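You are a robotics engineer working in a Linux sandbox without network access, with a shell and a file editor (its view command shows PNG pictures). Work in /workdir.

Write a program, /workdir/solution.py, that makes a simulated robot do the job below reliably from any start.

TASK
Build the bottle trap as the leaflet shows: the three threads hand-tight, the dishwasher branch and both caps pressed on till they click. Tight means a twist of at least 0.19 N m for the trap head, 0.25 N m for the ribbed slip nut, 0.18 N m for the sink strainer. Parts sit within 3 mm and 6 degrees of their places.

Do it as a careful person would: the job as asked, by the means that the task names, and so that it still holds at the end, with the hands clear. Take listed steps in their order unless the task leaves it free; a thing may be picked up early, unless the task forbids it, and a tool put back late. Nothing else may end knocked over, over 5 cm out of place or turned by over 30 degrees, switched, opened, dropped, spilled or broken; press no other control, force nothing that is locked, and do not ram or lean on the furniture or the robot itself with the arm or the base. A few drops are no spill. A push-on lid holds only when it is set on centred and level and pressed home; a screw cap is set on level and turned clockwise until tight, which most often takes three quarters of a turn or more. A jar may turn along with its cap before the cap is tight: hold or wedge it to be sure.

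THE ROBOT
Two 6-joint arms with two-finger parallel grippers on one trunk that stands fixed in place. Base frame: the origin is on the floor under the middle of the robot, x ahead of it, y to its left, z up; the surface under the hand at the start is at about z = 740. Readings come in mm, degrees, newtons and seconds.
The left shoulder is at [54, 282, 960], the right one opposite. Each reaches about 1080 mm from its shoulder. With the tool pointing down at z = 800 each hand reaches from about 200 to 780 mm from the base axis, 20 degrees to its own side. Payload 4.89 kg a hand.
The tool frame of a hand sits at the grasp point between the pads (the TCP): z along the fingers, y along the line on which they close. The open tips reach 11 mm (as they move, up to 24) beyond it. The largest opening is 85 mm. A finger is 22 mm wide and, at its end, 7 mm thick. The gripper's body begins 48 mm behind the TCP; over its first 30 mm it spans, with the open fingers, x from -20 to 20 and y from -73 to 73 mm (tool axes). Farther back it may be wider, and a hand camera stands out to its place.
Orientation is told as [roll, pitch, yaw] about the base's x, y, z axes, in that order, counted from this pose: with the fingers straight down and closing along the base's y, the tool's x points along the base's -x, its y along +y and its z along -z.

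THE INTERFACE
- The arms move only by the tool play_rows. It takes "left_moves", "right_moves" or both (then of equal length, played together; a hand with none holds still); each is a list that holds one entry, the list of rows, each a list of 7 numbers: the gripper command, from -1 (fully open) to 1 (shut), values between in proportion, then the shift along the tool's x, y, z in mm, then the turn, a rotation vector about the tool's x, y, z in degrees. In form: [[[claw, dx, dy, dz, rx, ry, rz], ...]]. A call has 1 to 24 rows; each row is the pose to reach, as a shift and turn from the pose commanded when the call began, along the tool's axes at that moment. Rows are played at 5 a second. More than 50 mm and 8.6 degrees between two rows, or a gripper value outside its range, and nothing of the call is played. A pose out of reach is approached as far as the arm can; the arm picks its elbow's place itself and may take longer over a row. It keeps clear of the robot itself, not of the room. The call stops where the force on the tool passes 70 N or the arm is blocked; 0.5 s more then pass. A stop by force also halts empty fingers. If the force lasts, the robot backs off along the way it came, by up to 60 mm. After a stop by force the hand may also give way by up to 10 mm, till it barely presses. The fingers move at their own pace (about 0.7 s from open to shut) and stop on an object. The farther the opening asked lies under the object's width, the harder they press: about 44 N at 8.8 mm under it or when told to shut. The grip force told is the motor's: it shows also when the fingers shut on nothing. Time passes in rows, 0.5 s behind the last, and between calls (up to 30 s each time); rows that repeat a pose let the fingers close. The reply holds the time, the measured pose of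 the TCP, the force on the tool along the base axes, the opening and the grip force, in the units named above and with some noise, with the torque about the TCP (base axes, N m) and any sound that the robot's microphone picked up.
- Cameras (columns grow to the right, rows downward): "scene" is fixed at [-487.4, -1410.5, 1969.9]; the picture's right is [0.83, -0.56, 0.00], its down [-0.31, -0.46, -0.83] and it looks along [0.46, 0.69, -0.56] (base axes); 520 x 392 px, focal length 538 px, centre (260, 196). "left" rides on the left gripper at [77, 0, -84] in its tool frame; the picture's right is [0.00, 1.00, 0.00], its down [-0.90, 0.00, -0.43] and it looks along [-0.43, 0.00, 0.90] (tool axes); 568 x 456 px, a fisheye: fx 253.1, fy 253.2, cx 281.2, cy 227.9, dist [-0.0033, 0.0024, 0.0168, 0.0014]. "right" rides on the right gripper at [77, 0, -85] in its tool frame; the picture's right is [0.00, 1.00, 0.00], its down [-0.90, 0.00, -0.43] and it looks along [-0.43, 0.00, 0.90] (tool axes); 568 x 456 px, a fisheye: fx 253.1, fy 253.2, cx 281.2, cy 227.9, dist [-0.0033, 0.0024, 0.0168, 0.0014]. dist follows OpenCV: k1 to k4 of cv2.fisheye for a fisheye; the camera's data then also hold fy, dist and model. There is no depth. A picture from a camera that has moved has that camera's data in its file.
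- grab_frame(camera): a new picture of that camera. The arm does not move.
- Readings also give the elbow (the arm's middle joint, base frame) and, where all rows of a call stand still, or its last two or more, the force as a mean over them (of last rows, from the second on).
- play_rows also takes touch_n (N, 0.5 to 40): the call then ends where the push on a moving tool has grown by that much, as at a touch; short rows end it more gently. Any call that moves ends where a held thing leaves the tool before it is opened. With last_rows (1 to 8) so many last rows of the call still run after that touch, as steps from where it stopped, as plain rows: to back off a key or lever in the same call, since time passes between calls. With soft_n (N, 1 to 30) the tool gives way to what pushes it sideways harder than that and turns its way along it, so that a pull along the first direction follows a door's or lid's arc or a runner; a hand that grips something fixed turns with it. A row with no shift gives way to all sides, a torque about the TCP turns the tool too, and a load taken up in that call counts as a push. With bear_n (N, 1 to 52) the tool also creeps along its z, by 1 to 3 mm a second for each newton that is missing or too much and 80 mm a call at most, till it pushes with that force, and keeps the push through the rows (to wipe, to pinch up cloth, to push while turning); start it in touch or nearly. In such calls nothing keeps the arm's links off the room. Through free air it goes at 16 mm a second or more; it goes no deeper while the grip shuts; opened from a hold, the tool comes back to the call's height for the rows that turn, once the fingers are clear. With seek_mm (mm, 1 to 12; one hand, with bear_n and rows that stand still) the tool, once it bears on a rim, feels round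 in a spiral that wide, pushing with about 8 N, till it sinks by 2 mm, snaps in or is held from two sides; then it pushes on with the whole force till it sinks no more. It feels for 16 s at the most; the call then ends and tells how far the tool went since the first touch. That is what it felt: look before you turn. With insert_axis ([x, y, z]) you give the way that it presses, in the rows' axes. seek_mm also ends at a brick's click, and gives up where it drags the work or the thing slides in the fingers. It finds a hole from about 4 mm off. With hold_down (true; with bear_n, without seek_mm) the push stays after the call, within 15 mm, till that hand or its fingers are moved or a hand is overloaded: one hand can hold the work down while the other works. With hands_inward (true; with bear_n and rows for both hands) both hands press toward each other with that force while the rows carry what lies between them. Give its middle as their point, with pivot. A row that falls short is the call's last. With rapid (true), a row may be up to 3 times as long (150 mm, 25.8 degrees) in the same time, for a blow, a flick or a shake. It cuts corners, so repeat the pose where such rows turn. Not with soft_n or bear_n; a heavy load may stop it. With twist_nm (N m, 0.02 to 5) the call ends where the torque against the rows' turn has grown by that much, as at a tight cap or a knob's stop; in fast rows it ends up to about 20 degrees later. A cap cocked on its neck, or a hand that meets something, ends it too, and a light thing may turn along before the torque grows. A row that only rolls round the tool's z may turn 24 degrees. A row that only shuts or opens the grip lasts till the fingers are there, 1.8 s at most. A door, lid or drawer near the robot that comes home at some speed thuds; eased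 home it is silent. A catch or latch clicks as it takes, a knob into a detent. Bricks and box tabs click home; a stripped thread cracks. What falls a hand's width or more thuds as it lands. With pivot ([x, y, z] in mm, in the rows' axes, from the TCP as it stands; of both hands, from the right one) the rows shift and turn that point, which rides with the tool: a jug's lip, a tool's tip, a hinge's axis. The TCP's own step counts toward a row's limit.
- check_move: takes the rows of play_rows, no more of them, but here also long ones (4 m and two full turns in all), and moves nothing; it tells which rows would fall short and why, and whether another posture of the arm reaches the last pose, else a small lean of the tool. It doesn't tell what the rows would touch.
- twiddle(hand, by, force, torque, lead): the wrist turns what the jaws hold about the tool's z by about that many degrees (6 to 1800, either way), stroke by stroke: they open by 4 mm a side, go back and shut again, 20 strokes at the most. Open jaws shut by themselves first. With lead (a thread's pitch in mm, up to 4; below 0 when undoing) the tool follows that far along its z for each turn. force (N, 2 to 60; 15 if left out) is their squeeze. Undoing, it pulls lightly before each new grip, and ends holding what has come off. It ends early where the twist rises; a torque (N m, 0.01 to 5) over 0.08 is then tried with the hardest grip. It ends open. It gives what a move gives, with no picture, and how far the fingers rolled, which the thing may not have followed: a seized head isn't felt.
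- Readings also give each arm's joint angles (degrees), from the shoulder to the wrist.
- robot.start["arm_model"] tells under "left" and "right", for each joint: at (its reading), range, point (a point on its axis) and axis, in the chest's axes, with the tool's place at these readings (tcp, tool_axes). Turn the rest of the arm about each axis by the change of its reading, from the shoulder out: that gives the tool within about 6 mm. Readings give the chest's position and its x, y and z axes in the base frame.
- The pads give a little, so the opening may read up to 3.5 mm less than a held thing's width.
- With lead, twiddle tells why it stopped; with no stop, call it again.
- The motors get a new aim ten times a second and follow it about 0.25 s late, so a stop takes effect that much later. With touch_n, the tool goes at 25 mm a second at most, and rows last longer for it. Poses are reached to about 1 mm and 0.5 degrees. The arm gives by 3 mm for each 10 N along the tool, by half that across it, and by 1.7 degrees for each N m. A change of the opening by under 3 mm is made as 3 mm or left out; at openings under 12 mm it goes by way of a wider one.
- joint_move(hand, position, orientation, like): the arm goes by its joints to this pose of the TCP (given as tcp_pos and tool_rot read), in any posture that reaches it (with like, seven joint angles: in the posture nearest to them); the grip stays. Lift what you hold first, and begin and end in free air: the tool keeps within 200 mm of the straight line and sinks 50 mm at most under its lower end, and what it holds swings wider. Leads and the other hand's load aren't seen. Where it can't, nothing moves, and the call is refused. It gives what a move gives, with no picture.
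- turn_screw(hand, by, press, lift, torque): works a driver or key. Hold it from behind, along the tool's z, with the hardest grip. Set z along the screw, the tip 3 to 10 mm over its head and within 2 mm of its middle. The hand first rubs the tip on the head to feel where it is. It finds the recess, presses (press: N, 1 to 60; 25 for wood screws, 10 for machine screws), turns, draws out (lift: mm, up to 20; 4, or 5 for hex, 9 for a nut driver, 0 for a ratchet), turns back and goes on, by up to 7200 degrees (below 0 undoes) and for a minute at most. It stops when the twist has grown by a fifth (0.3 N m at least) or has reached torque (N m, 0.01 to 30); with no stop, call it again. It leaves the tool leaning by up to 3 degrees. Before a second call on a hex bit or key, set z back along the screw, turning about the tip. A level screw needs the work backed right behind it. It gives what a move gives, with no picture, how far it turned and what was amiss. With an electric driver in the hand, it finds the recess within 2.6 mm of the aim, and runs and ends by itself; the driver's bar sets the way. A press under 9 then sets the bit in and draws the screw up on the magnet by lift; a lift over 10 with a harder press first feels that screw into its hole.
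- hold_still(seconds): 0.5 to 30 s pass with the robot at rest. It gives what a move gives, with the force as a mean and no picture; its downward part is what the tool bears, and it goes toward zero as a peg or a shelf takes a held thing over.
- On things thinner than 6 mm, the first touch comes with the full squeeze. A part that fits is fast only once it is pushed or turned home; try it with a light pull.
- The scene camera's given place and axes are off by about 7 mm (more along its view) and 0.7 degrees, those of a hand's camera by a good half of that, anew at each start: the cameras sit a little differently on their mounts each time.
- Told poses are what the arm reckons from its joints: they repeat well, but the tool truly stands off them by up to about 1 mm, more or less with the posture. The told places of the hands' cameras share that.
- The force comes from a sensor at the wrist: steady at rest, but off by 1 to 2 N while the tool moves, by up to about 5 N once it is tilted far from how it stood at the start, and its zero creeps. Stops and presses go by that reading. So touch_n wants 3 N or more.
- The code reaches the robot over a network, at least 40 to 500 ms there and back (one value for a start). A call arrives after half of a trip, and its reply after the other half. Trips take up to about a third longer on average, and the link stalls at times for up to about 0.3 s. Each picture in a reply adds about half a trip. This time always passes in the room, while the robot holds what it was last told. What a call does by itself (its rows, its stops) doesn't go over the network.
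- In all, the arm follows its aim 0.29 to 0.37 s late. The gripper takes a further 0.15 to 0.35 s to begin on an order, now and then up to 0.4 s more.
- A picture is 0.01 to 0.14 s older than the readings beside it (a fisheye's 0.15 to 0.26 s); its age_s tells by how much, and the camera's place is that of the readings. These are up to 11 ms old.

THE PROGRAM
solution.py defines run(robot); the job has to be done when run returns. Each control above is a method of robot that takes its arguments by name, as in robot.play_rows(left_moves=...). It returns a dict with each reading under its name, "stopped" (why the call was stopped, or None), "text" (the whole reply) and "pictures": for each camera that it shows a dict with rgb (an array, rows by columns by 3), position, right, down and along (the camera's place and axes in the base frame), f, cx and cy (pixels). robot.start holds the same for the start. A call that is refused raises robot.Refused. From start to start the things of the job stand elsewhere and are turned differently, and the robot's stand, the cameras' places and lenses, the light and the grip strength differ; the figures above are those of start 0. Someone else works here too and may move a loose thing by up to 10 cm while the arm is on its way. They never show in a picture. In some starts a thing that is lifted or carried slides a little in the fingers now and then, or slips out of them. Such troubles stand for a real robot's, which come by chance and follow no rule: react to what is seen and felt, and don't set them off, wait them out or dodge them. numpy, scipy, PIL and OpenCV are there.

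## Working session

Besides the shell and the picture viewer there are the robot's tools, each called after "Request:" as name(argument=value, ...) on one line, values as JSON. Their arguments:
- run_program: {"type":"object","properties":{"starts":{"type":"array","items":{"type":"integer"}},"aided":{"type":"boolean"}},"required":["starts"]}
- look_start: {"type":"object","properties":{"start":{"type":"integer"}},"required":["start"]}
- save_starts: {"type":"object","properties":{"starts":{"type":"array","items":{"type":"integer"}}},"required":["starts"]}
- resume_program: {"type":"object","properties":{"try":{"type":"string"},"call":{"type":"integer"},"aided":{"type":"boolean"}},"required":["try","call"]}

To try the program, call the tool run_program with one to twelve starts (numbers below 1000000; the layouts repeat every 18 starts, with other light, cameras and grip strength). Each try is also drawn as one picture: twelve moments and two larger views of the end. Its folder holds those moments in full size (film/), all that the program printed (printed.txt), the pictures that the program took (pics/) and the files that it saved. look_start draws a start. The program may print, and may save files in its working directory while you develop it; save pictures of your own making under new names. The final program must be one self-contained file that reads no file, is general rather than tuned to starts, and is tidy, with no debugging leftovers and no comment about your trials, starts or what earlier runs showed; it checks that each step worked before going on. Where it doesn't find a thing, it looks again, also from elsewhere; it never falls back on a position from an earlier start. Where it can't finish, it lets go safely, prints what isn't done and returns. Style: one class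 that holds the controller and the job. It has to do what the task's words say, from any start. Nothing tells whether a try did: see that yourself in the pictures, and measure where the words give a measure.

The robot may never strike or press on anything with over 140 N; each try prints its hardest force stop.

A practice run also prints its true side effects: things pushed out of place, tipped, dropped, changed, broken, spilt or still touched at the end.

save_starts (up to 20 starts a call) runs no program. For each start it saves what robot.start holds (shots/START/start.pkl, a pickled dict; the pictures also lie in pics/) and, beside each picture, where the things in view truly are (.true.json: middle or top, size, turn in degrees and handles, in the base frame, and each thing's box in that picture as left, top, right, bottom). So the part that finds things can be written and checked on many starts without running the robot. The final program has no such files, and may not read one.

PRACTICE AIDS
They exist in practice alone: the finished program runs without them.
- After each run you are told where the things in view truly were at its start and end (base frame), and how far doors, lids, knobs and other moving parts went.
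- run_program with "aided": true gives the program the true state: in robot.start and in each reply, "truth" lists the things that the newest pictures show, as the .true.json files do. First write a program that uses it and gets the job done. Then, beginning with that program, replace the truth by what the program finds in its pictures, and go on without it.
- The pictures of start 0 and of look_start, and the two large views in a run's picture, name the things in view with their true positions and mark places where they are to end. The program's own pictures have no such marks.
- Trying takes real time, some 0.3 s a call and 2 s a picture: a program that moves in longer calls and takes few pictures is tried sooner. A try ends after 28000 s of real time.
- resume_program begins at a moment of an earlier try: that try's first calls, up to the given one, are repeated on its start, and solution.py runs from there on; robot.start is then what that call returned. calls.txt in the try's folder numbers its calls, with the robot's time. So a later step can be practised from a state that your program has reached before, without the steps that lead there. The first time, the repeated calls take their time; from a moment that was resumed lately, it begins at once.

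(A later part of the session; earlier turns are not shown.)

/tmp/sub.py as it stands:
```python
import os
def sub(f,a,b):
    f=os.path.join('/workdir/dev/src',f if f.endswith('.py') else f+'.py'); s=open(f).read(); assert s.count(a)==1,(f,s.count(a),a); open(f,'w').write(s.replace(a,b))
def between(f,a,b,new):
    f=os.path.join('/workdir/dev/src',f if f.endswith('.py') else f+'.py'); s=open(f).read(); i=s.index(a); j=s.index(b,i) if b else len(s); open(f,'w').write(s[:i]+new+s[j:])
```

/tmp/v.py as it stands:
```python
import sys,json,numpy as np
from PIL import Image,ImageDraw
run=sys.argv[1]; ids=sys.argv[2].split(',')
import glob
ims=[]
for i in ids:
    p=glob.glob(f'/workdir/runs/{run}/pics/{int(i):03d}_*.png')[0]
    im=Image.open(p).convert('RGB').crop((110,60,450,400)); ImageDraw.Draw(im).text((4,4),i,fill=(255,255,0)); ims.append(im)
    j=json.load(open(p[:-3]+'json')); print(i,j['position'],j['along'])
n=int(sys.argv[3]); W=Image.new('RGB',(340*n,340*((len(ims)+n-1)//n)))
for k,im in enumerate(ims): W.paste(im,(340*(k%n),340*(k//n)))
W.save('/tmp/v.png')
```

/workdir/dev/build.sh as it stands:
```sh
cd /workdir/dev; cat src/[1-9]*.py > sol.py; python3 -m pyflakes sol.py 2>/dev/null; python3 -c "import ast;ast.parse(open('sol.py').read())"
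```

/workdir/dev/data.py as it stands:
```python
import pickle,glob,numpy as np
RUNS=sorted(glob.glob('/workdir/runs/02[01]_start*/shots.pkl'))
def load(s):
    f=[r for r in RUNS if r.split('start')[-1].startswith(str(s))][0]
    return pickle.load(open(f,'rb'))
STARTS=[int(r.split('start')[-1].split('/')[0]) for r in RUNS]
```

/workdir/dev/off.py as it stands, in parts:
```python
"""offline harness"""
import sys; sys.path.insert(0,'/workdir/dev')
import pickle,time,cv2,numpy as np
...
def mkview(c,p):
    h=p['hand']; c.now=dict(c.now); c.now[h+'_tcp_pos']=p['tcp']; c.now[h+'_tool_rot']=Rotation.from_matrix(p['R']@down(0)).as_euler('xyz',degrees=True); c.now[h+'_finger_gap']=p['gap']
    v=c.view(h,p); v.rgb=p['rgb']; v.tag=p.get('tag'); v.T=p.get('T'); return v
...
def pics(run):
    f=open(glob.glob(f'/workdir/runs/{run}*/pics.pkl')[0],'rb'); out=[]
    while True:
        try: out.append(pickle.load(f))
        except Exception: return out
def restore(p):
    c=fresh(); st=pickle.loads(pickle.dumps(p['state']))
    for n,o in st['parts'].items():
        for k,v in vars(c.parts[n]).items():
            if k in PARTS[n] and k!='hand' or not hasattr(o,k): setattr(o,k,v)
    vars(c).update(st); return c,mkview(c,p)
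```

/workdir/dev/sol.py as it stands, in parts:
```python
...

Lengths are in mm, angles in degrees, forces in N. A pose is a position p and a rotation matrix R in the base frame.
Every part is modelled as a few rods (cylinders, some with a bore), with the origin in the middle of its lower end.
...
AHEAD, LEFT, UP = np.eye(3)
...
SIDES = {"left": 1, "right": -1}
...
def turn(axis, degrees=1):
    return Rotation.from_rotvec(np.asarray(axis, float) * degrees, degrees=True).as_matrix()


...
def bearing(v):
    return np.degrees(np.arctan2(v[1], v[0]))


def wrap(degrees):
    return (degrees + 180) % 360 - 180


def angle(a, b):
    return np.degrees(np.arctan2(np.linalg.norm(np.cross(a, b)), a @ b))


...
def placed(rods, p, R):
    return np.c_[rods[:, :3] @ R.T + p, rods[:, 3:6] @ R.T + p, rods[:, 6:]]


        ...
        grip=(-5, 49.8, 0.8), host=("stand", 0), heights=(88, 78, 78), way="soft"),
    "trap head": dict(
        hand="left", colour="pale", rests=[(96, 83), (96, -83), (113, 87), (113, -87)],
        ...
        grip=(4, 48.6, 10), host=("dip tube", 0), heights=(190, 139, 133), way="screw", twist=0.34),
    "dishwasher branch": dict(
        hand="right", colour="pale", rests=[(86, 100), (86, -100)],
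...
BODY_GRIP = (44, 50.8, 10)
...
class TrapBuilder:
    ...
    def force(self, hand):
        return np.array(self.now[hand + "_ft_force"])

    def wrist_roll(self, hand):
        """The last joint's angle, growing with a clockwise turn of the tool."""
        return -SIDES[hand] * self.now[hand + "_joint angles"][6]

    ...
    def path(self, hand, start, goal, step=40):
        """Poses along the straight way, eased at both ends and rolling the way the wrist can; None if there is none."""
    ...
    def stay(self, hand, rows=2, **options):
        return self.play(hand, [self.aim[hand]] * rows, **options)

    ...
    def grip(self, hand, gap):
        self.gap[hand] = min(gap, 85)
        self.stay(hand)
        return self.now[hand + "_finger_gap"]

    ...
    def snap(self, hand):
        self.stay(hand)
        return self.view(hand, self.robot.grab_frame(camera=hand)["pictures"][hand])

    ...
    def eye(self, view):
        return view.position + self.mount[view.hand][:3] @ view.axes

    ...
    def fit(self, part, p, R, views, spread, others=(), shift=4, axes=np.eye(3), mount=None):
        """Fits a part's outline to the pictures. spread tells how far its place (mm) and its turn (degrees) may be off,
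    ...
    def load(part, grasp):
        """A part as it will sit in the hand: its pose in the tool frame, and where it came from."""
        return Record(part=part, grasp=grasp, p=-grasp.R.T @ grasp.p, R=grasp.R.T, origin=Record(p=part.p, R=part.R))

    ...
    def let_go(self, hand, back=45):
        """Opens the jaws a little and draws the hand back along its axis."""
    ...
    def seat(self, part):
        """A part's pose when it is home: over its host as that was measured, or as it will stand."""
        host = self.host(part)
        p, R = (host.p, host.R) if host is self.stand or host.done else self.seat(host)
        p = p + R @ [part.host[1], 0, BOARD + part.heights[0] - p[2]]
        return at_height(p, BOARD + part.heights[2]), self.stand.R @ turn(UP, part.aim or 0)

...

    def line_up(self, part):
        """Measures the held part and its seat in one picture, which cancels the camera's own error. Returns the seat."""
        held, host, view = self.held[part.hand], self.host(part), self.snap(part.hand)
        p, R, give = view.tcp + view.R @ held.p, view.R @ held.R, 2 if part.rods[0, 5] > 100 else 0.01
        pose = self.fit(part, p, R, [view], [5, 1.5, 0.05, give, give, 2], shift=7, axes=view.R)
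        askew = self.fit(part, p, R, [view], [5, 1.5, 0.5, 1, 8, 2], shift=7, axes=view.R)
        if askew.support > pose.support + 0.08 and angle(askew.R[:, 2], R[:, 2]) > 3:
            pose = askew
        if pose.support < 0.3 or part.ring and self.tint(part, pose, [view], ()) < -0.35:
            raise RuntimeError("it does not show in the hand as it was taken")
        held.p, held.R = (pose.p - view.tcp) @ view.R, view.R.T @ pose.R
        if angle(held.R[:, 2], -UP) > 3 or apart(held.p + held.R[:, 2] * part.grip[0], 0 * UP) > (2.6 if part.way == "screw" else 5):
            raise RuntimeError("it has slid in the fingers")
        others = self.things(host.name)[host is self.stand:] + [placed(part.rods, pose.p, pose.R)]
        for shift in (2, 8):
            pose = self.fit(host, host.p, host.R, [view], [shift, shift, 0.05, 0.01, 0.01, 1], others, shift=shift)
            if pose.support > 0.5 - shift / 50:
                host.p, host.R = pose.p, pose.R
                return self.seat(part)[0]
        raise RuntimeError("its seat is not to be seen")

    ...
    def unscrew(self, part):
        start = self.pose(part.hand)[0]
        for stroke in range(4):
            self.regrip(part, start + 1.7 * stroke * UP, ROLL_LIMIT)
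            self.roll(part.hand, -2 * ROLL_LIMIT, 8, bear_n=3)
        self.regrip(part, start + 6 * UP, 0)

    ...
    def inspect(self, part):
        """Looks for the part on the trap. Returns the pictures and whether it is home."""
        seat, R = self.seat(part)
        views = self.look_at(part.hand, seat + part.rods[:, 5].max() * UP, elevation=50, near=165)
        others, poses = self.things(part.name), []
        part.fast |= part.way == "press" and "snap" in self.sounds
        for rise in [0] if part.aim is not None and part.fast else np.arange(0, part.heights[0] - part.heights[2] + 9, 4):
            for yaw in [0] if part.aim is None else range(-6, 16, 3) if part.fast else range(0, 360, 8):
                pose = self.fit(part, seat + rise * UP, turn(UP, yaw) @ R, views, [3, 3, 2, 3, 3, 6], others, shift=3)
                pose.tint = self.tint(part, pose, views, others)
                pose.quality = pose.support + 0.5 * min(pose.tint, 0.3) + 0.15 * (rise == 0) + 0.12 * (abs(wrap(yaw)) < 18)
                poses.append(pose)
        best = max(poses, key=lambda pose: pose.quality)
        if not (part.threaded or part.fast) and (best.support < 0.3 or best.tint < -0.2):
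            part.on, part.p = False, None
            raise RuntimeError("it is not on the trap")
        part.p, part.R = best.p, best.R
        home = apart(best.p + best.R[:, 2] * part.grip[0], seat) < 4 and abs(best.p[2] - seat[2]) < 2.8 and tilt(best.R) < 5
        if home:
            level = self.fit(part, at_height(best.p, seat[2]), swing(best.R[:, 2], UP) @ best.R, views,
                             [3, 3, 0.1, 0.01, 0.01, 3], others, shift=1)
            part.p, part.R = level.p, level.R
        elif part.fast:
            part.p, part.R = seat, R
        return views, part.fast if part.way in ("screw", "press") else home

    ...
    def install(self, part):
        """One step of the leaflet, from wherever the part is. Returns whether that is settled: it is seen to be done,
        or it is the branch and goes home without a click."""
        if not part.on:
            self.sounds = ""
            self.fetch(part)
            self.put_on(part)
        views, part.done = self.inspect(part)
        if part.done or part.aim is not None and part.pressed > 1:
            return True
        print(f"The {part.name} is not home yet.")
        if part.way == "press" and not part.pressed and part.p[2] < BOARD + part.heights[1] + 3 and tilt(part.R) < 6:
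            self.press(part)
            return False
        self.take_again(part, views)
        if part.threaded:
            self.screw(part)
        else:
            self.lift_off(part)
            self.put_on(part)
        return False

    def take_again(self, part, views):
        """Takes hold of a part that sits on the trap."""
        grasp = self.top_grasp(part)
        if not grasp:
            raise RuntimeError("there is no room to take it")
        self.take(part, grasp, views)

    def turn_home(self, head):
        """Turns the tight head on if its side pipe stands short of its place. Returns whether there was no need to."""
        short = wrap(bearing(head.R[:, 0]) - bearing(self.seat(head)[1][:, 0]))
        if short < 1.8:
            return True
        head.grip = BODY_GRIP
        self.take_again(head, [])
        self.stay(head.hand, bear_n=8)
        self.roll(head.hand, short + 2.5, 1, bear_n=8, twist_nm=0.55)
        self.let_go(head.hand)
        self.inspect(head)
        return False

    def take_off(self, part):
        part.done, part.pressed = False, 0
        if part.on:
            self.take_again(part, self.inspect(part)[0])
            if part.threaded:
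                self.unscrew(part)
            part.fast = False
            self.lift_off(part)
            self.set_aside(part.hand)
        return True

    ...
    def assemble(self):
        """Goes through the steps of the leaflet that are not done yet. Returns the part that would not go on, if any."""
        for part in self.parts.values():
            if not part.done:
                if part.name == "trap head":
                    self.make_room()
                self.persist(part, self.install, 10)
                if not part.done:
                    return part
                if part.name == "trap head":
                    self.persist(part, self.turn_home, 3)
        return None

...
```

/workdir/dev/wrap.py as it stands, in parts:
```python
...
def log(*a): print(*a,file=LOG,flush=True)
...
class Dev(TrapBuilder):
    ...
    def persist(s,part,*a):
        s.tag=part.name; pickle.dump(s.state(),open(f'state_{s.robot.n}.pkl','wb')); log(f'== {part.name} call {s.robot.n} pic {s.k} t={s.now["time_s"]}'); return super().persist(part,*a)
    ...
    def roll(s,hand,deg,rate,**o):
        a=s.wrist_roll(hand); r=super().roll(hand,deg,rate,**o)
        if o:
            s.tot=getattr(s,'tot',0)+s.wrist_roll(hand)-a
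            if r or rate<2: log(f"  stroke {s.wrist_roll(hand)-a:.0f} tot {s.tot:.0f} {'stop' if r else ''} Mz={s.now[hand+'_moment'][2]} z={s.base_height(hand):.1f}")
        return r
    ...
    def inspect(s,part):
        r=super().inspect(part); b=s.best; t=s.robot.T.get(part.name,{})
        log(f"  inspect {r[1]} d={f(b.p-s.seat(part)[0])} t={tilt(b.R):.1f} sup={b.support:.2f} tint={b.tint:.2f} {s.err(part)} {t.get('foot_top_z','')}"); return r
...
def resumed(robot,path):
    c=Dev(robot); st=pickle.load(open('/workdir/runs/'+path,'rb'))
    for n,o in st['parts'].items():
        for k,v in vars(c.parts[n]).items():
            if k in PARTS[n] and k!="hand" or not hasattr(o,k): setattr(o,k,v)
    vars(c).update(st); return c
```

```bash
cd /workdir && cat > /tmp/hy3.py <<'E'
import sys; sys.path.insert(0,'/workdir/dev')
from off import *
import json,itertools,os
def wide(c,part,v,q,R):
    res=[]
    for y,t in itertools.product(range(-15,16,3),(-4,-2,0,2,4)):
        Q=turn(v.R[:,1],t)@turn(UP,y)
        res.append(c.fit(part,v.tcp+Q@(q-v.tcp),Q@R,[v],[5,1.5,2,1,6,4],shift=7,axes=v.R))
    return max(res,key=lambda b:b.support)
def report(name,c,v,pn,t=None):
    part=c.parts[pn]; held=c.held[v.hand]; q,R=v.tcp+v.R@held.p,v.R@held.R
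    a=c.fit(part,q,R,[v],[5,1.5,.05,.01,.01,2],shift=7,axes=v.R); b=wide(c,part,v,q,R)
    print(name,pn[-6:],f"true {t} narrow {bearing(a.R[:,0]):.1f}/{a.support:.2f} wide {bearing(b.R[:,0]):.1f}/{b.support:.2f} rot",np.round(Rotation.from_matrix(v.R.T@b.R@R.T@v.R).as_rotvec(degrees=True),1),'d',np.round((b.p+b.R[:,2]*part.grip[0]-q-R[:,2]*part.grip[0])@v.R,1),flush=True)
def foreign(base,run,i):
    P=pics(base); p0=[p for p in P if p['tag']=='trap head' and 'line_up' in p['where']][-1]
    A0=np.array([p0['right'],p0['down'],p0['along']]); Rrel=A0@p0['R']; prel=(np.array(p0['position'])-p0['tcp'])@p0['R']
    f=glob.glob(f'/workdir/runs/{run}/pics/{i:03d}_*.png')[0]; j=json.load(open(f[:-3]+'json'))
    A=np.array([j['right'],j['down'],j['along']]); u,_,w=np.linalg.svd(A.T@Rrel); R=u@w
    return restore(dict(p0,**j,rgb=cv2.imread(f)[...,::-1].copy(),R=R,tcp=np.array(j['position'])-R@prel))
report('279',*foreign('039_start279','038_start279',200),'trap head')
report('287',*foreign('039_start279','038_start287',238),'trap head')
for d in sorted(glob.glob('/workdir/runs/03[05]*_start*')):
    for p in pics(os.path.basename(d)):
        if p['tag'] in('trap head','dishwasher branch') and 'line_up' in p['where']:
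            t=p['T'][p['tag']]; report(d[-3:],*restore(p),p['tag'],(t['yaw'],t['tilt']))
E
OMP_NUM_THREADS=1 timeout 550 python3 /tmp/hy3.py 2>&1 | tail -60
```

```text
279 p head true None narrow -91.0/0.53 wide -83.9/0.80 rot [-0.1  1.2 -6.1] d [-0.8 -0.1  1. ]
287 p head true None narrow -89.0/0.43 wide -90.9/0.47 rot [ 0.9 -0.6  0.8] d [ 2.7 -1.4  0.6]
216 p head true (-90.0, 0) narrow -90.3/0.76 wide -90.3/0.77 rot [0.1 0.3 0.4] d [-1.5  0.2 -0.1]
216 branch true (-87.0, 0) narrow 92.1/0.71 wide 92.1/0.76 rot [0.3 0.8 0.2] d [-0.9  0.7  0.3]
217 p head true (-90.0, 0) narrow -90.0/0.82 wide -89.9/0.82 rot [-0.2  0.1  0.1] d [ 0.2 -0.3  0.4]
217 branch true (-87.0, 0) narrow 92.8/0.69 wide 92.7/0.75 rot [ 0.4  0.9 -0.2] d [ 0.1 -0.2  0.1]
220 p head true (-89.0, 0) narrow -89.6/0.69 wide -89.6/0.70 rot [ 0.1  0.2 -0.4] d [-1.  -0.7  0.3]
220 branch true (-88.0, 1) narrow 92.3/0.68 wide 92.3/0.76 rot [ 0.3  0.7 -0.2] d [-0.6  1.   0.1]
221 p head true (-90.0, 0) narrow -90.0/0.76 wide -89.9/0.75 rot [-0.1  0.2  0. ] d [0.2 0.1 0.4]
221 branch true (-88.0, 1) narrow 91.6/0.71 wide 91.6/0.77 rot [0.2 0.7 0.6] d [-0.3  1.5 -0.3]
222 p head true (-90.0, 0) narrow -90.1/0.79 wide -90.0/0.81 rot [-0.2  0.1  0.2] d [-1.6  0.   0.8]
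222 branch true (-87.0, 0) narrow 92.9/0.67 wide 93.0/0.75 rot [ 0.   1.  -0.2] d [-0.5 -0.1  0.2]
223 p head true (-90.0, 0) narrow -89.9/0.78 wide -89.9/0.80 rot [-0.1  0.4  0. ] d [-0.7 -0.3  0.6]
223 branch true (-87.0, 0) narrow 92.4/0.68 wide 92.4/0.72 rot [0.3 1.  0.1] d [-1.1  0.1  0.3]
225 p head true (-89.0, 0) narrow -89.3/0.78 wide -89.2/0.79 rot [-0.3  0.  -0.7] d [-0.6 -0.9  0.4]
225 branch true (-87.0, 0) narrow 93.0/0.71 wide 93.0/0.78 rot [ 0.1  1.  -0.3] d [-0.7  0.3 -0.2]
226 p head true (-90.0, 1) narrow -90.7/0.77 wide -90.6/0.79 rot [-0.4  0.1  0.5] d [-1.1  0.4  0.2]
226 branch true (-88.0, 0) narrow 92.5/0.67 wide 92.4/0.74 rot [0.1 0.9 0.2] d [-0.6  0.8 -0. ]
229 p head true (-90.0, 0) narrow -90.2/0.83 wide -90.2/0.84 rot [ 0.2  0.3 -0.1] d [-0.   0.2  0.1]
229 branch true (-87.0, 0) narrow 92.3/0.67 wide 92.2/0.70 rot [0.3 1.2 0.6] d [-1.2  0.2  0.5]
232 p head true (-90.0, 0) narrow -90.5/0.79 wide -90.4/0.81 rot [-0.3 -0.1  0.3] d [-0.4  0.2  0.5]
232 branch true (-87.0, 0) narrow 92.4/0.64 wide 92.4/0.74 rot [0.4 1.  0. ] d [-0.4  0.6 -0. ]
233 p head true (-89.0, 1) narrow -89.0/0.78 wide -88.9/0.79 rot [-0.5  0.2 -0.4] d [-0.5 -0.6  0.5]
233 branch true (-88.0, 1) narrow 92.7/0.74 wide 92.7/0.75 rot [ 0.   0.1 -0.1] d [ 0.1 -0.4  0.1]
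234 p head true (-90.0, 0) narrow -90.1/0.76 wide -90.0/0.77 rot [-0.2  0.2  0. ] d [-0.4 -0.2  0.5]
242 branch true (-87.0, 0) narrow 92.5/0.72 wide 92.5/0.75 rot [0.  0.8 0.2] d [-0.8  0.7  0.2]
243 p head true (-90.0, 0) narrow -89.9/0.78 wide -89.9/0.79 rot [-0.2 -0.1 -0.2] d [-1.1 -0.2  0.1]
243 branch true (-88.0, 0) narrow 92.2/0.71 wide 92.2/0.79 rot [0.3 0.8 0. ] d [-0.4  0.3  0.1]
245 p head true (-90.0, 1) narrow -89.8/0.72 wide -89.7/0.74 rot [-0.4  0.1 -0.3] d [-0.4  0.2  0.4]
245 branch true (-87.0, 1) narrow 92.5/0.67 wide 92.5/0.78 rot [-0.2  1.1  0.3] d [-0.8  0.9  0.3]
248 p head true (-90.0, 0) narrow -89.5/0.73 wide -89.4/0.73 rot [-0.1  0.3 -0.5] d [-0.2 -0.3  0.3]
248 branch true (-87.0, 0) narrow 92.6/0.64 wide 92.6/0.72 rot [ 0.4  0.9 -0. ] d [-0.9  0.1  0.4]
249 p head true (-90.0, 0) narrow -89.9/0.75 wide -90.0/0.77 rot [ 0.3  0.4 -0. ] d [-0.7  0.8 -0.2]
249 branch true (-87.0, 0) narrow 92.5/0.76 wide 92.4/0.78 rot [ 0.2  0.4 -0. ] d [-0.8  1.1 -0.3]
251 p head true (-90.0, 0) narrow -90.4/0.81 wide -90.4/0.82 rot [0.  0.3 0.2] d [-0.2  0.1  0.7]
251 branch true (-88.0, 6) narrow 92.0/0.46 wide 92.0/0.74 rot [0.1 5.6 0.1] d [ 0.5  0.2 -0.9]
251 branch true (-87.0, 0) narrow 92.6/0.79 wide 92.6/0.79 rot [ 0.1  1.2 -0. ] d [-0.9  0.2  0.3]
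260 branch true (-88.0, 1) narrow 92.2/0.60 wide 92.1/0.67 rot [0.6 1.3 0.5] d [-0.3  1.1  0.2]
261 p head true (-90.0, 0) narrow -90.2/0.66 wide -90.2/0.70 rot [-0.2  0.7  0.2] d [-0.2  0.   0.2]
261 branch true (-85.0, 5) narrow 93.3/0.36 wide 95.5/0.68 rot [ 0.   4.8 -3. ] d [-0.5 -0.9  0.1]
269 p head true (-90.0, 0) narrow -89.8/0.77 wide -89.7/0.78 rot [-0.1  0.4 -0.1] d [-0.1 -0.1  0.2]
269 branch true (-88.0, 1) narrow 92.2/0.71 wide 92.3/0.75 rot [0.4 0.2 0.3] d [ 0.4  0.1 -0.6]
```

```bash
cd /workdir && python3 - <<'E'
s=open('/tmp/hy3.py').read()
s=s[:s.index("report('279'")]+'''
c,v=foreign('039_start279','038_start287',238)
part=c.parts['trap head']; held=c.held[v.hand]; q,R=v.tcp+v.R@held.p,v.R@held.R
out=[]
for y in range(-6,7,2):
  for dx in (-3,0,3):
    for dz in (-3,0,3):
        c.mount['left']=np.r_[0,dx,dz,0,0,0.]
        b=c.fit(part,q,turn(UP,y)@R,[v],[1,1,.05,.01,.01,4],shift=7,axes=v.R,mount='left'); out.append((b.support,bearing(b.R[:,0]),np.round(c.mount['left'],1)))
for o in sorted(out,key=lambda o:-o[0])[:5]: print(o)
print(bearing(v.R[:,0]))
'''
open('/tmp/hy4.py','w').write(s)
E
OMP_NUM_THREADS=1 python3 /tmp/hy4.py; python3 /tmp/v.py 038_start287 230,238,291,294,297,309,312,315 4 >/dev/null
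```

```text
(np.float64(0.736521938060596), np.float64(-86.83106931953668), array([1.6, 1.9, 2.8, 0.1, 0.3, 0.2]))
(np.float64(0.7341412599593687), np.float64(-86.83679102014052), array([1.6, 2. , 2.8, 0.1, 0.2, 0.2]))
(np.float64(0.730881523542917), np.float64(-86.84527527341885), array([1.6, 2. , 2.8, 0.1, 0.2, 0.2]))
(np.float64(0.7304712304248708), np.float64(-86.89520229051183), array([0.9, 2.1, 2.8, 0.1, 0.3, 0.1]))
(np.float64(0.7284739646883891), np.float64(-86.82670568069385), array([1.6, 2. , 2.8, 0.1, 0.3, 0.2]))
89.89954872615785
```

View /tmp/v.png

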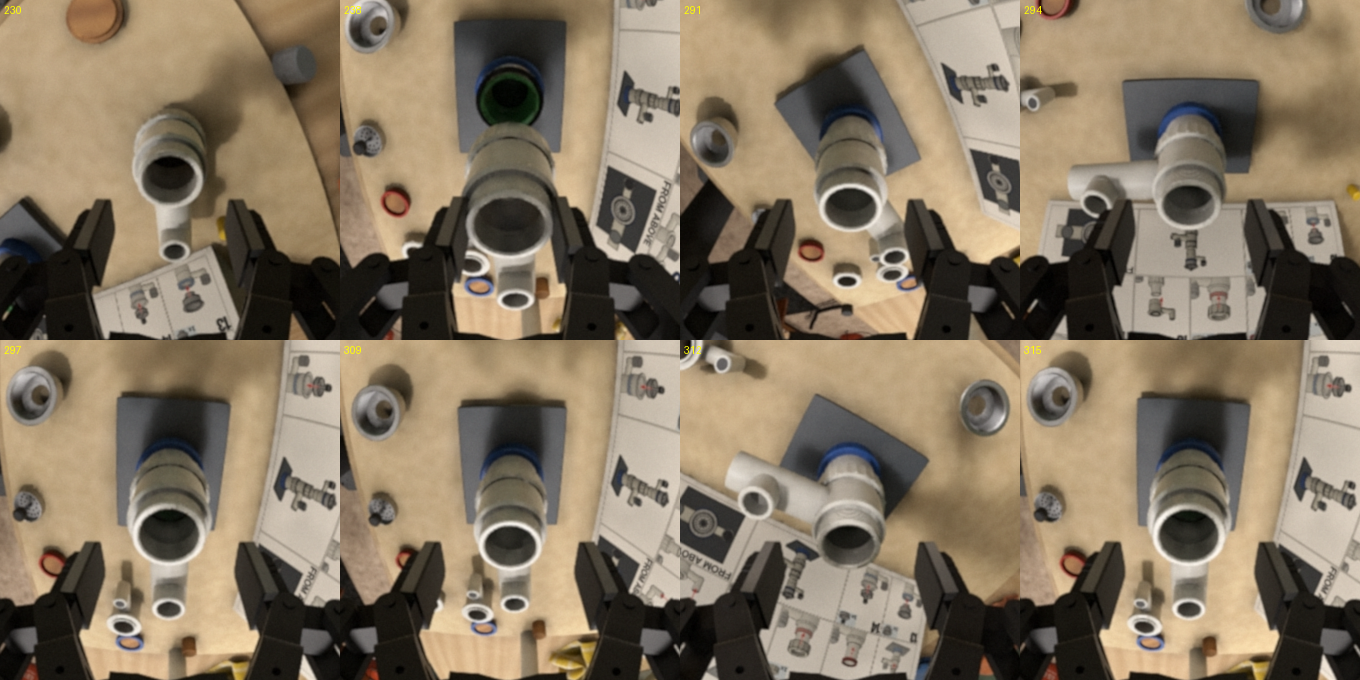

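```bash
cd /workdir && grep -n "pressed=" dev/src/*.py; grep -n "def let_go" -A16 solution.py; grep -n "^ROLL_LIMIT\|^BODY_GRIP" solution.py; sed -n 1417,1431p solution.py
```

```text
dev/src/3_motion.py:16:                                   on=False, threaded=False, fast=False, pressed=0, done=False)
1102:    def let_go(self, hand, back=45):
1103-        """Opens the jaws a little and draws the hand back along its axis."""
1104-        held, (p, R) = self.held[hand], self.pose(hand)
1105-        if held:
1106-            held.part.p, held.part.R, self.held[hand] = p + R @ held.p, R @ held.R, None
1107-            held.part.last = Record(p=held.part.p, R=held.part.R)
1108-        self.aim[hand] = p, self.aim[hand][1]
1109-        self.grip(hand, held.grasp.opening if held else self.now[hand + "_finger_gap"] + 10)
1110-        way = [p - d * R[:, 2] for d in range(10, back + 5, 5) if self.joints(hand, p - (d + 10) * R[:, 2], R) is not None]
1111-        if way:
1112-            self.go(hand, way[0], step=5)
1113-            self.go(hand, way[-1], step=20)
1114-
1115-    def put_down(self, hand, place):
1116-        """Lowers what the hand holds to a resting place till it touches, and lets go."""
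1117-        held = self.held[hand]
1118-        R = place.R @ held.R.T
18:ROLL_LIMIT = 165                        # of the last wrist joint
266:BODY_GRIP = (44, 50.8, 10)
    def recover(self, part):
        """After a mishap: the hands come away from the work, and a part still held is put down safely."""
        for hand in SIDES:
            self.aim[hand], held = self.pose(hand), self.held[hand]
            if held and not part.threaded and self.gripping(hand):
                if part.on:
                    self.lift_off(part)
                self.set_aside(hand)
            elif hand == part.hand or tilt(-self.aim[hand][1]) > 10:
                self.let_go(hand, back=45 if hand == part.hand else 120)
                if held and not part.threaded:
                    part.on = apart(part.p, self.seat(part)[0]) < 60
                    lost = part.on or apart(held.origin.p, self.seat(part)[0]) < 10
                    part.p, part.R = (None, None) if lost else (held.origin.p, held.origin.R)
```

```bash
cd /workdir && cat > /tmp/e1.py <<'E'
import sys; sys.path.insert(0,'/tmp')
from sub import *
sub('3_motion','fast=False, pressed=0, done=False)','fast=False, pressed=0, redone=0, done=False)')
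between('8_mount','    def line_up(self, part):','        if pose.support < 0.3 or part.ring','''    def in_hand(self, part, view):
        """The held part's pose in a picture: as it was taken, unless it fits clearly better tilted or turned in the fingers."""
        held, give = self.held[part.hand], 2 if part.rods[0, 5] > 100 else 0.01
        p, R = view.R @ held.p, view.R @ held.R
        pose = self.fit(part, view.tcp + p, R, [view], [5, 1.5, 0.05, give, give, 2], shift=7, axes=view.R)
        turns, spread = [np.eye(3)], [5, 1.5, 0.5, 1, 8, 2]
        if part.aim is not None:
            turns = [turn(view.R[:, 1], lean) @ turn(UP, yaw) for lean in range(-4, 5, 2) for yaw in range(-15, 16, 3)]
            spread = [5, 1.5, 2, 1, 8, 4]
        slid = max((self.fit(part, view.tcp + Q @ p, Q @ R, [view], spread, shift=7, axes=view.R) for Q in turns),
                   key=lambda pose: pose.support)
        differs = angle(slid.R[:, 2], R[:, 2]) > 3 or abs(wrap(bearing(slid.R[:, 0]) - bearing(pose.R[:, 0]))) > 1.2
        return slid if differs and slid.support > pose.support + 0.08 else pose

    def line_up(self, part):
        """Measures the held part and its seat in one picture, which cancels the camera's own error. Returns the seat."""
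        held, host, view = self.held[part.hand], self.host(part), self.snap(part.hand)
        pose = self.in_hand(part, view)
''')
sub('9_job','range(-6, 16, 3) if part.fast','range(-12, 22, 3) if part.fast')
between('9_job','    def turn_home(self, head):','    def take_off(','''    def shortfall(self, part):
        """How many degrees, clockwise, the part's side pipe stands short of its place."""
        return wrap(bearing(part.R[:, 0]) - bearing(self.seat(part)[1][:, 0]))

    def wrench(self, head, degrees, **options):
        """Turns the head by its body, where the fingers have more hold than on its neck."""
        neck, head.grip = head.grip, BODY_GRIP
        try:
            self.take_again(head, [])
        finally:
            head.grip = neck
        self.stay(head.hand, bear_n=8)
        self.roll(head.hand, degrees, 1, bear_n=8, **options)
        self.let_go(head.hand)

    def turn_home(self, head):
        """Brings the side pipe of the tight head to its place. The thread ends a whole number of turns from where it
        began, so a head that stays askew is unscrewed, to be set on anew."""
        for _ in range(2):
            if self.shortfall(head) > 1.8:
                self.wrench(head, self.shortfall(head) + 2.5, twist_nm=0.55)
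                self.inspect(head)
        if abs(self.shortfall(head)) > 2.3:
            print(f"The trap head is tight, but stands {abs(self.shortfall(head)):.0f} degrees askew.")
            if head.redone < 2:
                head.redone, head.fast, head.done = head.redone + 1, False, False
                self.wrench(head, -24)
                self.take_again(head, [])
                self.unscrew(head)
                self.let_go(head.hand)
                head.threaded = False

''')
sub('9_job','''        views, part.done = self.inspect(part)
        if part.done or''','''        views, part.done = self.inspect(part)
        if part.done and part.name == "trap head":
            self.turn_home(part)
            return part.done
        if part.done or''')
sub('9_job','''                if part.name == "trap head":
                    self.persist(part, self.turn_home, 3)
''','')
E
python3 /tmp/e1.py && sh dev/build.sh && cat > solution.py <<'E'
import sys; sys.path.insert(0,'/workdir/dev')
from wrap import *
def run(robot):
    c=resumed(robot,'039_start279/state_217.pkl')
    for h in SIDES: c.aim[h]=c.pose(h)
    head=c.parts['trap head']; head.done=False
    c.persist(head,c.install,10)
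    log(head.done,head.redone)
E
```

```text
(no output)
```

Request:
resume_program(try="038_start279", call=218, aided=true)

```text
start 279: the program ran to its end; ended at 932 s after 164 calls; force stops 0; side effects: none; picture: runs/041_start279/film.png
truly, at the start (base frame, mm): catch cup middle [697.0, 123.0, 785.0], turned 177.0 degrees; bowl seal middle [645.0, 250.0, 763.0], turned -90.0 degrees; vent float middle [881.0, 235.0, 764.0], turned -167.0 degrees; dip tube middle [813.0, -453.0, 756.0], turned -179.0 degrees; slip washer middle [635.0, -140.0, 764.0], turned -90.0 degrees; strainer gasket middle [735.0, -300.0, 763.0], turned -90.0 degrees; strainer insert middle [821.0, -212.0, 770.0], turned 47.0 degrees; trap head middle [795.0, 167.0, 775.0], turned -13.0 degrees; vent cap middle [817.0, 328.0, 765.0], turned -85.0 degrees; ribbed slip nut middle [627.0, -244.0, 763.0], turned -112.0 degrees; dishwasher branch middle [735.0, -189.0, 779.0], turned -90.0 degrees; spigot cap middle [656.0, -343.0, 762.0], turned 114.0 degrees; sink strainer middle [835.0, -140.0, 772.0], turned -90.0 degrees; trap bowl stand middle [785.0, 0.0, 791.0], turned -90.0 degrees; trap parts board middle [840.0, 0.0, 761.0], turned -90.0 degrees
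truly, at the end (base frame, mm): vent float middle [881.0, 235.0, 764.0], turned -167.0 degrees; dip tube middle [813.0, -453.0, 756.0], turned -179.0 degrees; slip washer middle [635.0, -140.0, 764.0], turned -90.0 degrees; strainer gasket middle [735.0, -300.0, 763.0], turned -90.0 degrees; strainer insert middle [821.0, -212.0, 770.0], turned 47.0 degrees; trap head middle [785.0, -31.0, 857.0], turned -90.0 degrees; vent cap middle [817.0, 328.0, 765.0], turned -85.0 degrees; ribbed slip nut middle [627.0, -244.0, 763.0], turned -112.0 degrees; dishwasher branch middle [735.0, -189.0, 779.0], turned -90.0 degrees; spigot cap middle [656.0, -343.0, 762.0], turned 114.0 degrees; sink strainer middle [835.0, -140.0, 772.0], turned -90.0 degrees; trap bowl stand middle [785.0, 0.0, 791.0], turned -90.0 degrees; trap parts board middle [840.0, 0.0, 761.0], turned -90.0 degrees; leaflet middle [989.0, 0.0, 885.0], turned -90.0 degrees
The trap head is tight, but stands 7 degrees askew.
The trap head is not home yet.
```

```bash
cd /workdir && cp dev/sol.py solution.py; d=$(ls -d runs/*_start279 | tail -1); echo $d; cat $d/log.txt | cut -c1-200
```

```text
runs/041_start279
== trap head call 0 pic 0 t=501.6
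  inspect True d=-0.2,0.2,0.2 t=0.2 sup=0.75 tint=0.58 err=-0.2,-1.4,0.1 t0/0 y-77.8/-78.0 [820.0, 894.0]
  grip room=20 slant=0 w=50.8 g=50.8/36.1 F=-0.3,-0.9,0.8
  stroke 6 tot 6 stop Mz=-0.21 z=68.1
  inspect True d=-0.6,0.5,0.3 t=0.3 sup=0.76 tint=0.59 err=-0.1,-0.6,0.1 t0/0 y-82.8/-83.0 [820.0, 894.0]
  grip room=20 slant=0 w=50.8 g=50.8/35.5 F=2.1,0.1,1.6
  stroke 0 tot 6 stop Mz=-0.17 z=68.3
  inspect True d=-0.6,0.4,0.3 t=0.3 sup=0.76 tint=0.62 err=-0.1,-0.6,0.1 t0/0 y-82.9/-83.0 [820.0, 894.0]
!! The trap head is tight, but stands 7 degrees askew.
  grip room=20 slant=0 w=50.8 g=50.8/34.8 F=1.7,-1.2,1.0
  stroke -24 tot -17  Mz=-0.12 z=68.2
  grip room=20 slant=0 w=40.8 g=40.8/37.8 F=0.6,-1.2,1.3
  inspect False d=0.0,-0.1,6.4 t=0.1 sup=0.72 tint=0.73 err=0.6,-0.5,0.4 t0/0 y179.7/180.0 [826.0, 900.0]
!! The trap head is not home yet.
  grip room=20 slant=0 w=40.8 g=40.8/35.0 F=0.4,0.4,0.9
  lineup held d=-0.5,0.2,0.0 tilt=0.0 true d=1,0,0 t1 seat d=0.1,0.1 sup=0.50,0.48,0.49,0.90 tint=0.46
  lowered z=74.5 want 74 touch F=-1.2,0.2,0.5 
  stroke 72 tot 1061 stop Mz=-0.13 z=68.4
  stroke 21 tot 1082 stop Mz=-0.32 z=68.3
  inspect True d=-0.7,0.2,0.2 t=0.2 sup=0.72 tint=0.53 err=-0.2,-1.1,0.0 t0/0 y-90.1/-90.0 [820.0, 894.0]
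True 1
```

```bash
cd /workdir && grep "^== " runs/039_start279/log.txt | tail -7; awk '/^== /{p=($0~/branch/)} p' runs/039_start279/log.txt; grep -n '"dishwasher branch": dict' -A6 dev/sol.py; grep -h "inspect True" runs/03[05]*/log.txt | grep -v "820.0" | grep " y" | awk '{print $8,$9}' | tr '\n' ';'
```

```text
== slip washer call 382 pic 65 t=901.0
== ribbed slip nut call 414 pic 71 t=979.1
== dishwasher branch call 486 pic 77 t=1161.4
== spigot cap call 522 pic 83 t=1239.8
== strainer gasket call 580 pic 92 t=1371.5
== sink strainer call 634 pic 98 t=1487.7
== strainer insert call 713 pic 104 t=1689.6
== dishwasher branch call 486 pic 77 t=1161.4
  located q=0.66+0.69 err=-0.7,-0.2,0.3 t0/0 y90.0/-90.0
  grip room=20 slant=0 w=47.8 g=47.9/33.2 F=0.4,1.2,0.3
  lineup held d=-0.2,1.1,0.0 tilt=0.0 true d=1,0,0 t1 seat d=0.4,0.7 sup=0.72,0.62,0.70,0.72 tint=0.53
  lowered z=173.8 want 173.2 touch F=0.5,0.9,0.0 
  push True tips=212.0
  inspect True d=0.1,-0.5,0.6 t=0.2 sup=0.69 tint=0.86 err=-1.4,0.4,0.1 t0/0 y89.8/-90.0 [924.0, 978.0]
245:    "dishwasher branch": dict(
246-        hand="right", colour="pale", rests=[(86, 100), (86, -100)],
247-        rods=[post(20, 0, 40.5), post(23.9, 40.5, 44.3), post(16.5, 44.3, 47.3, 14), pipe(8.5, 18, 56, 30),
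248-              post(8.5, 30, 54, 5.8, x=56)],
249-        grip=(39.5, 47.8, 10), host=("dip tube", 0), heights=(190, 173.2, 172), way="press", aim=90),
250-    "spigot cap": dict(
251-        hand="right", colour="dark", rods=[post(11.9, 0, 18.3, 9.3), post(11.3, 18.3, 20)], rests=LYING + UPTURNED, mouth="down",
t0/7 y99.5/-82.0;t0/0 y92.9/-87.0;t0/0 y92.6/-88.0;t0/0 y92.8/-87.0;t0/0 y92.0/-88.0;t0/0 y92.3/-87.0;t0/0 y92.3/-88.0;t0/0 y93.4/-86.0;t0/0 y92.7/-87.0;t0/0 y92.4/-88.0;t0/0 y96.9/-83.0;t0/0 y92.6/-87.0;t0/0 y92.5/-87.0;t0/0 y92.8/-87.0;t0/0 y93.0/-87.0;t0/0 y92.1/-88.0;t0/0 y96.5/-83.0;t0/0 y94.9/-85.0;t0/0 y92.6/-87.0;
```

```bash
cd /workdir && cat > solution.py <<'E'
import sys; sys.path.insert(0,'/workdir/dev')
from wrap import *
def run(robot):
    c=resumed(robot,'039_start279/state_522.pkl')
    for h in SIDES: c.aim[h]=c.pose(h)
    b=c.parts['dishwasher branch']; h=b.hand
    def show(t):
        c.snap(h); T=c.robot.T
        log(t,'roll',f"{c.wrist_roll(h):.1f}",'M',f(c.now[h+'_moment'],2),'F',f(c.force(h)),'yaw',*[T[n]['yaw'] for n in('dishwasher branch','dip tube','ribbed slip nut','trap head')],T['dishwasher branch']['centre'])
    c.take_again(b,[]); show('taken')
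    for d in (2,2,2,2,-4,-4,-4,-4):
        c.roll(h,d,1); show(d)
    c.let_go(h); c.inspect(b)
E
```

```text
(no output)
```

Request:
resume_program(try="039_start279", call=522, aided=true)

```text
start 279: the program ran to its end; ended at 1306 s after 41 calls; force stops 0; side effects: none; picture: runs/042_start279/film.png
truly, at the start (base frame, mm): catch cup middle [697.0, 123.0, 785.0], turned 177.0 degrees; bowl seal middle [645.0, 250.0, 763.0], turned -90.0 degrees; vent float middle [881.0, 235.0, 764.0], turned -167.0 degrees; dip tube middle [813.0, -453.0, 756.0], turned -179.0 degrees; slip washer middle [635.0, -140.0, 764.0], turned -90.0 degrees; strainer gasket middle [735.0, -300.0, 763.0], turned -90.0 degrees; strainer insert middle [821.0, -212.0, 770.0], turned 47.0 degrees; trap head middle [795.0, 167.0, 775.0], turned -13.0 degrees; vent cap middle [817.0, 328.0, 765.0], turned -85.0 degrees; ribbed slip nut middle [627.0, -244.0, 763.0], turned -112.0 degrees; dishwasher branch middle [735.0, -189.0, 779.0], turned -90.0 degrees; spigot cap middle [656.0, -343.0, 762.0], turned 114.0 degrees; sink strainer middle [835.0, -140.0, 772.0], turned -90.0 degrees; trap bowl stand middle [785.0, 0.0, 791.0], turned -90.0 degrees; trap parts board middle [840.0, 0.0, 761.0], turned -90.0 degrees
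truly, at the end (base frame, mm): catch cup middle [785.0, 1.0, 807.0], turned 159.0 degrees; bowl seal middle [785.0, 1.0, 833.0], turned 142.0 degrees; vent float middle [786.0, -63.0, 887.0], turned -61.0 degrees; dip tube middle [786.0, 1.0, 859.0], turned -6.0 degrees; slip washer middle [786.0, 1.0, 898.0], turned 16.0 degrees; strainer gasket middle [735.0, -300.0, 763.0], turned -90.0 degrees; strainer insert middle [821.0, -212.0, 770.0], turned 47.0 degrees; trap head middle [785.0, -31.0, 857.0], turned -90.0 degrees; vent cap middle [785.0, -63.0, 893.0], turned -69.0 degrees; ribbed slip nut middle [785.0, 1.0, 896.0], turned 126.0 degrees; dishwasher branch middle [783.0, 21.0, 951.0], turned -82.0 degrees; spigot cap middle [656.0, -343.0, 762.0], turned 114.0 degrees; sink strainer middle [835.0, -140.0, 772.0], turned -90.0 degrees; trap bowl stand middle [785.0, 1.0, 791.0], turned -90.0 degrees; leaflet middle [989.0, 0.0, 885.0], turned -90.0 degrees; trap parts board middle [840.0, 0.0, 761.0], turned -90.0 degrees
```

```bash
cd /workdir && cp dev/sol.py solution.py; d=$(ls -d runs/*_start279 | tail -1); echo $d; cat $d/log.txt | cut -c1-200
```

```text
runs/042_start279
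  grip room=20 slant=0 w=47.8 g=47.9/34.9 F=1.9,1.7,0.7
taken roll -68.9 M -0.21,-0.05,-0.01 F 1.5,1.8,1.3 yaw -90.0 -13.0 126.0 -90.0 [785.0, 21.0, 951.0]
2 roll -66.6 M -0.19,-0.12,0.00 F 0.1,1.3,-0.3 yaw -92.0 -16.0 126.0 -90.0 [786.0, 21.0, 951.0]
2 roll -64.9 M -0.20,0.00,0.00 F 0.2,1.4,-0.1 yaw -94.0 -17.0 126.0 -90.0 [787.0, 21.0, 951.0]
2 roll -62.6 M -0.13,-0.11,-0.02 F -0.7,1.2,-0.1 yaw -96.0 -20.0 126.0 -90.0 [787.0, 21.0, 951.0]
2 roll -60.7 M -0.12,0.10,-0.02 F 0.7,0.9,-0.2 yaw -98.0 -22.0 126.0 -90.0 [788.0, 21.0, 951.0]
-4 roll -64.6 M -0.28,-0.12,-0.01 F 1.1,1.2,-0.8 yaw -94.0 -18.0 126.0 -90.0 [787.0, 21.0, 951.0]
-4 roll -68.5 M -0.20,0.02,-0.01 F 0.1,1.5,-0.1 yaw -90.0 -14.0 126.0 -90.0 [785.0, 22.0, 951.0]
-4 roll -72.5 M -0.16,-0.01,-0.01 F 0.3,1.1,-0.5 yaw -86.0 -10.0 126.0 -90.0 [784.0, 22.0, 951.0]
-4 roll -76.6 M -0.13,0.02,-0.01 F 0.2,1.0,-0.1 yaw -82.0 -6.0 126.0 -90.0 [782.0, 21.0, 951.0]
  inspect True d=0.0,-0.4,0.5 t=0.3 sup=0.71 tint=0.84 err=-1.0,0.3,0.1 t0/0 y97.6/-82.0 [924.0, 978.0]
```

```bash
cd /workdir && grep -n "BRACES" -B2 -A3 dev/sol.py | head -30; grep -n "def look_at" -A32 dev/sol.py; grep -n "def park" -A14 dev/sol.py; awk '/^== /{p=($0~/sink strainer/)} p' runs/039_start279/log.txt
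```

```text
268-# How each hand holds the branch against turning while the other screws the strainer in: the point between its pads,
269-# its heading from the branch's side pipe and its lean, and its opening on the way in and on the branch.
270:BRACES = {"left": ((56, 0, 32), 180, 62, 50, 23), "right": ((0, 0, 17), -20, 75, 60, 36)}
271-
272-# Where to try, one after the other, when a part catches on the rim of its seat.
273-NUDGES = [0 * UP] + [1.2 * heading(way) for way in (0, 180, 90, 270)] + [2.1 * heading(way) for way in (45, 225, 135, 315)] + \
--
1312-    def brace(self, hand):
1313-        """Holds the branch against turning, from the side."""
1314:        branch, (point, yaw, lean, opening, gap) = self.parts["dishwasher branch"], BRACES[hand]
1315-        R = down(bearing(branch.R[:, 0]) + yaw, lean)
1316-        p = branch.p + branch.R @ point - 10 * R[:, 2]
1317-        self.gap[hand] = opening
732:    def look_at(self, hand, point, elevation=60, near=160, count=2):
733-        """Pictures of a point from as different sides as can be had."""
734-        poses = {yaw: self.outlook(hand, point, yaw, elevation, near) for yaw in range(-180, 180, 30)}
735-        poses, used, views = {yaw: pose for yaw, pose in poses.items() if pose}, [], []
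736-        while poses and len(views) < count:
737-            present = bearing(-self.aim[hand][1][:, 0])
738-            yaw = min(poses, key=lambda y: poses[y][0][2] + 0.2 * abs(wrap(y - present))
739-                      + sum(max(0, 120 - abs(wrap(y - other))) for other in used))
740-            pose = poses.pop(yaw)
741-            if self.route(hand, *pose):
742-                self.travel(hand, *pose)
743-                used.append(yaw)
744-                views.append(self.snap(hand))
745-        if not views:
746-            raise RuntimeError("no place to look from")
747-        return views
748-
749-    # ---------------------------------------------------------------- finding things
750-
751-    def plate_places(self, view):
752-        """Where this picture shows something like the stand's grey plate with the blue collar, the likeliest first."""
753-        grid = np.dstack(np.broadcast_arrays(np.arange(380, 1000, 4.0)[:, None], np.arange(-400, 500, 4.0), BOARD + 12))
754-        grey, blue = (self.sample(view, self.likeness(Record(colour=c), view) * view.free, grid) for c in ("pale", "blue"))
755-        body = np.pad(np.ones((27, 35), np.float32), 4)
756-        score = cv2.filter2D(np.maximum(grey, blue), -1, body / body.sum() - (1 - body) / (1 - body).sum())
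757-        score += 0.3 * cv2.dilate(blue, np.ones((15, 15)))
758-        peaks = (score == maximum_filter(score, 25)) & (score > 0.6)
759-        return [at_height(p, BOARD) for p in grid[peaks][np.argsort(-score[peaks])[:2]]]
760-
761-    def calibrate(self, hand, place):
762-        """Looks at the stand from five poses and fits the stand's pose together with the camera's place on the hand."""
763-        self.go(hand, self.within_reach(hand, at_height(place, 1020)), down(0))
764-        self.shift(hand, -40 * UP)
716:    def park(self, hand):
717-        p = np.array([430, 430 * SIDES[hand], 1080.0])
718-        if apart(self.aim[hand][0], p) > 10:
719-            self.travel(hand, p, down(0))
720-
721-    def outlook(self, hand, point, yaw, elevation, near):
722-        """A free pose from which the camera looks at a point along the heading yaw, from this high up and, if it can, near."""
723-        R = down(yaw, max(0, 55 - elevation))
724-        sight = heading(yaw) * np.cos(np.radians(elevation)) - UP * np.sin(np.radians(elevation))
725-        body = self.body(hand) @ R.T
726-        for reach in range(near, near + 150, 20):
727-            p = point - reach * sight - R @ CAMERA
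728-            if self.reachable(hand, (p, R)) and min(self.clearance(body + p + z * UP) for z in (0, 40, 80)) > 14:
729-                return p, R
730-        return None
== sink strainer call 634 pic 98 t=1487.7
  located q=0.50+0.47 err=-0.9,0.3,0.6 t0/0
  grip room=13 slant=0 w=57.8 g=57.6/33.6 F=0.9,0.1,0.8
  lineup held d=-0.4,0.8,0.0 tilt=0.0 true d=-0,0,0 t0 seat d=-1.0,0.3 sup=0.50,0.50,0.51,0.70 tint=-0.21
  lowered z=214.1 want 213 touch F=-0.6,-0.2,-0.1 
  stroke 90 tot 1080 stop Mz=-0.11 z=208.0
  stroke 6 tot 1086 stop Mz=0.02 z=208.1
  inspect True d=-0.4,-0.3,0.0 t=1.0 sup=0.62 tint=0.38 err=-0.4,0.1,-0.0 t0/0 [959.0, 999.0]
```

```bash
cd /workdir && grep -n "def things" -A8 dev/sol.py; cat > /tmp/by.py <<'E'
import sys; sys.path.insert(0,'/workdir/dev')
from off import *
import os
for d in sorted(glob.glob('/workdir/runs/03[059]*_start*')):
    P=[p for p in pics(os.path.basename(d)) if p['tag']=='sink strainer' and 'inspect' in p['where']][-2:]
    if len(P)<2: continue
    c,v=restore(P[1]); views=[mkview(c,P[0]),v]
    b,cap=c.parts['dishwasher branch'],c.parts['spigot cap']
    others=[placed(q.rods,q.p,q.R) for q in c.parts.values() if q.p is not None and q is not b and q is not cap]
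    both=Record(rods=np.vstack([b.rods,placed(cap.rods,(cap.p-b.p)@b.R,np.eye(3))]))
    s=''
    for part in (b,both):
        poses=[c.fit(part,b.p,turn(UP,y)@b.R,views,[2,2,.1,.01,.01,4],others,shift=2) for y in range(-15,16,3)]
        poses.sort(key=lambda q:-q.support); o=[q for q in poses if abs(bearing(q.R[:,0])-bearing(poses[0].R[:,0]))>2]
        s+=f" {bearing(poses[0].R[:,0])-180:.1f}/{poses[0].support:.2f} (next {o[0].support:.2f})"
    print(d[-3:],P[1]['T']['dishwasher branch']['yaw'],f'{bearing(b.R[:,0])-180:.1f}',s,flush=True)
E
OMP_NUM_THREADS=1 timeout 550 python3 /tmp/by.py 2>&1 | tail -30
```

```text
657:    def things(self, *but):
658-        """The rods of the stand's bowl and of each part whose place is known, but those named."""
659-        return [placed(np.array(BOWL, float), self.stand.p, self.stand.R)] + \
660-               [placed(part.rods, part.p, part.R) for part in self.parts.values() if part.p is not None and part.name not in but]
661-
662-    def clearance(self, points, *but, floor=4):
663-        """From the nearest of these points to anything in the room but the parts named.
664-        The board and the table count as floor mm farther, since their heights are well known."""
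665-        rods = np.vstack([*self.things(*but), *self.planned, self.pegs()])
217 -90.0 -87.4  -86.4/0.40 (next 0.40) -89.4/0.54 (next 0.46)
220 -89.0 -88.0  -87.2/0.37 (next 0.34) -87.9/0.54 (next 0.31)
221 -89.0 -88.2  -87.4/0.36 (next 0.36) -88.4/0.53 (next 0.29)
222 -90.0 -88.1  -81.5/0.39 (next 0.38) -89.8/0.57 (next 0.43)
223 -90.0 -88.4  -86.0/0.41 (next 0.41) -89.1/0.59 (next 0.36)
226 -87.0 -88.0  -83.2/0.45 (next 0.42) -86.3/0.60 (next 0.45)
229 -88.0 -86.1  -86.8/0.39 (next 0.36) -87.4/0.57 (next 0.33)
232 -89.0 -88.2  -73.1/0.33 (next 0.33) -88.7/0.52 (next 0.46)
242 -85.0 -83.7  -86.3/0.41 (next 0.41) -84.9/0.56 (next 0.39)
243 -88.0 -87.6  -86.0/0.44 (next 0.41) -88.4/0.63 (next 0.38)
245 -88.0 -88.5  -83.9/0.45 (next 0.45) -87.0/0.58 (next 0.44)
248 -89.0 -87.5  -91.6/0.36 (next 0.35) -90.0/0.51 (next 0.36)
249 -88.0 -87.8  -85.9/0.42 (next 0.40) -87.2/0.57 (next 0.41)
251 -89.0 -88.3  -86.5/0.38 (next 0.37) -88.8/0.51 (next 0.35)
260 -85.0 -84.4  -96.0/0.34 (next 0.33) -84.8/0.51 (next 0.32)
261 -85.0 -85.1  -83.4/0.41 (next 0.39) -85.1/0.58 (next 0.37)
269 -89.0 -87.7  -87.1/0.32 (next 0.32) -90.0/0.46 (next 0.45)
279 -90.0 -90.6  -87.5/0.39 (next 0.38) -88.9/0.58 (next 0.33)
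```

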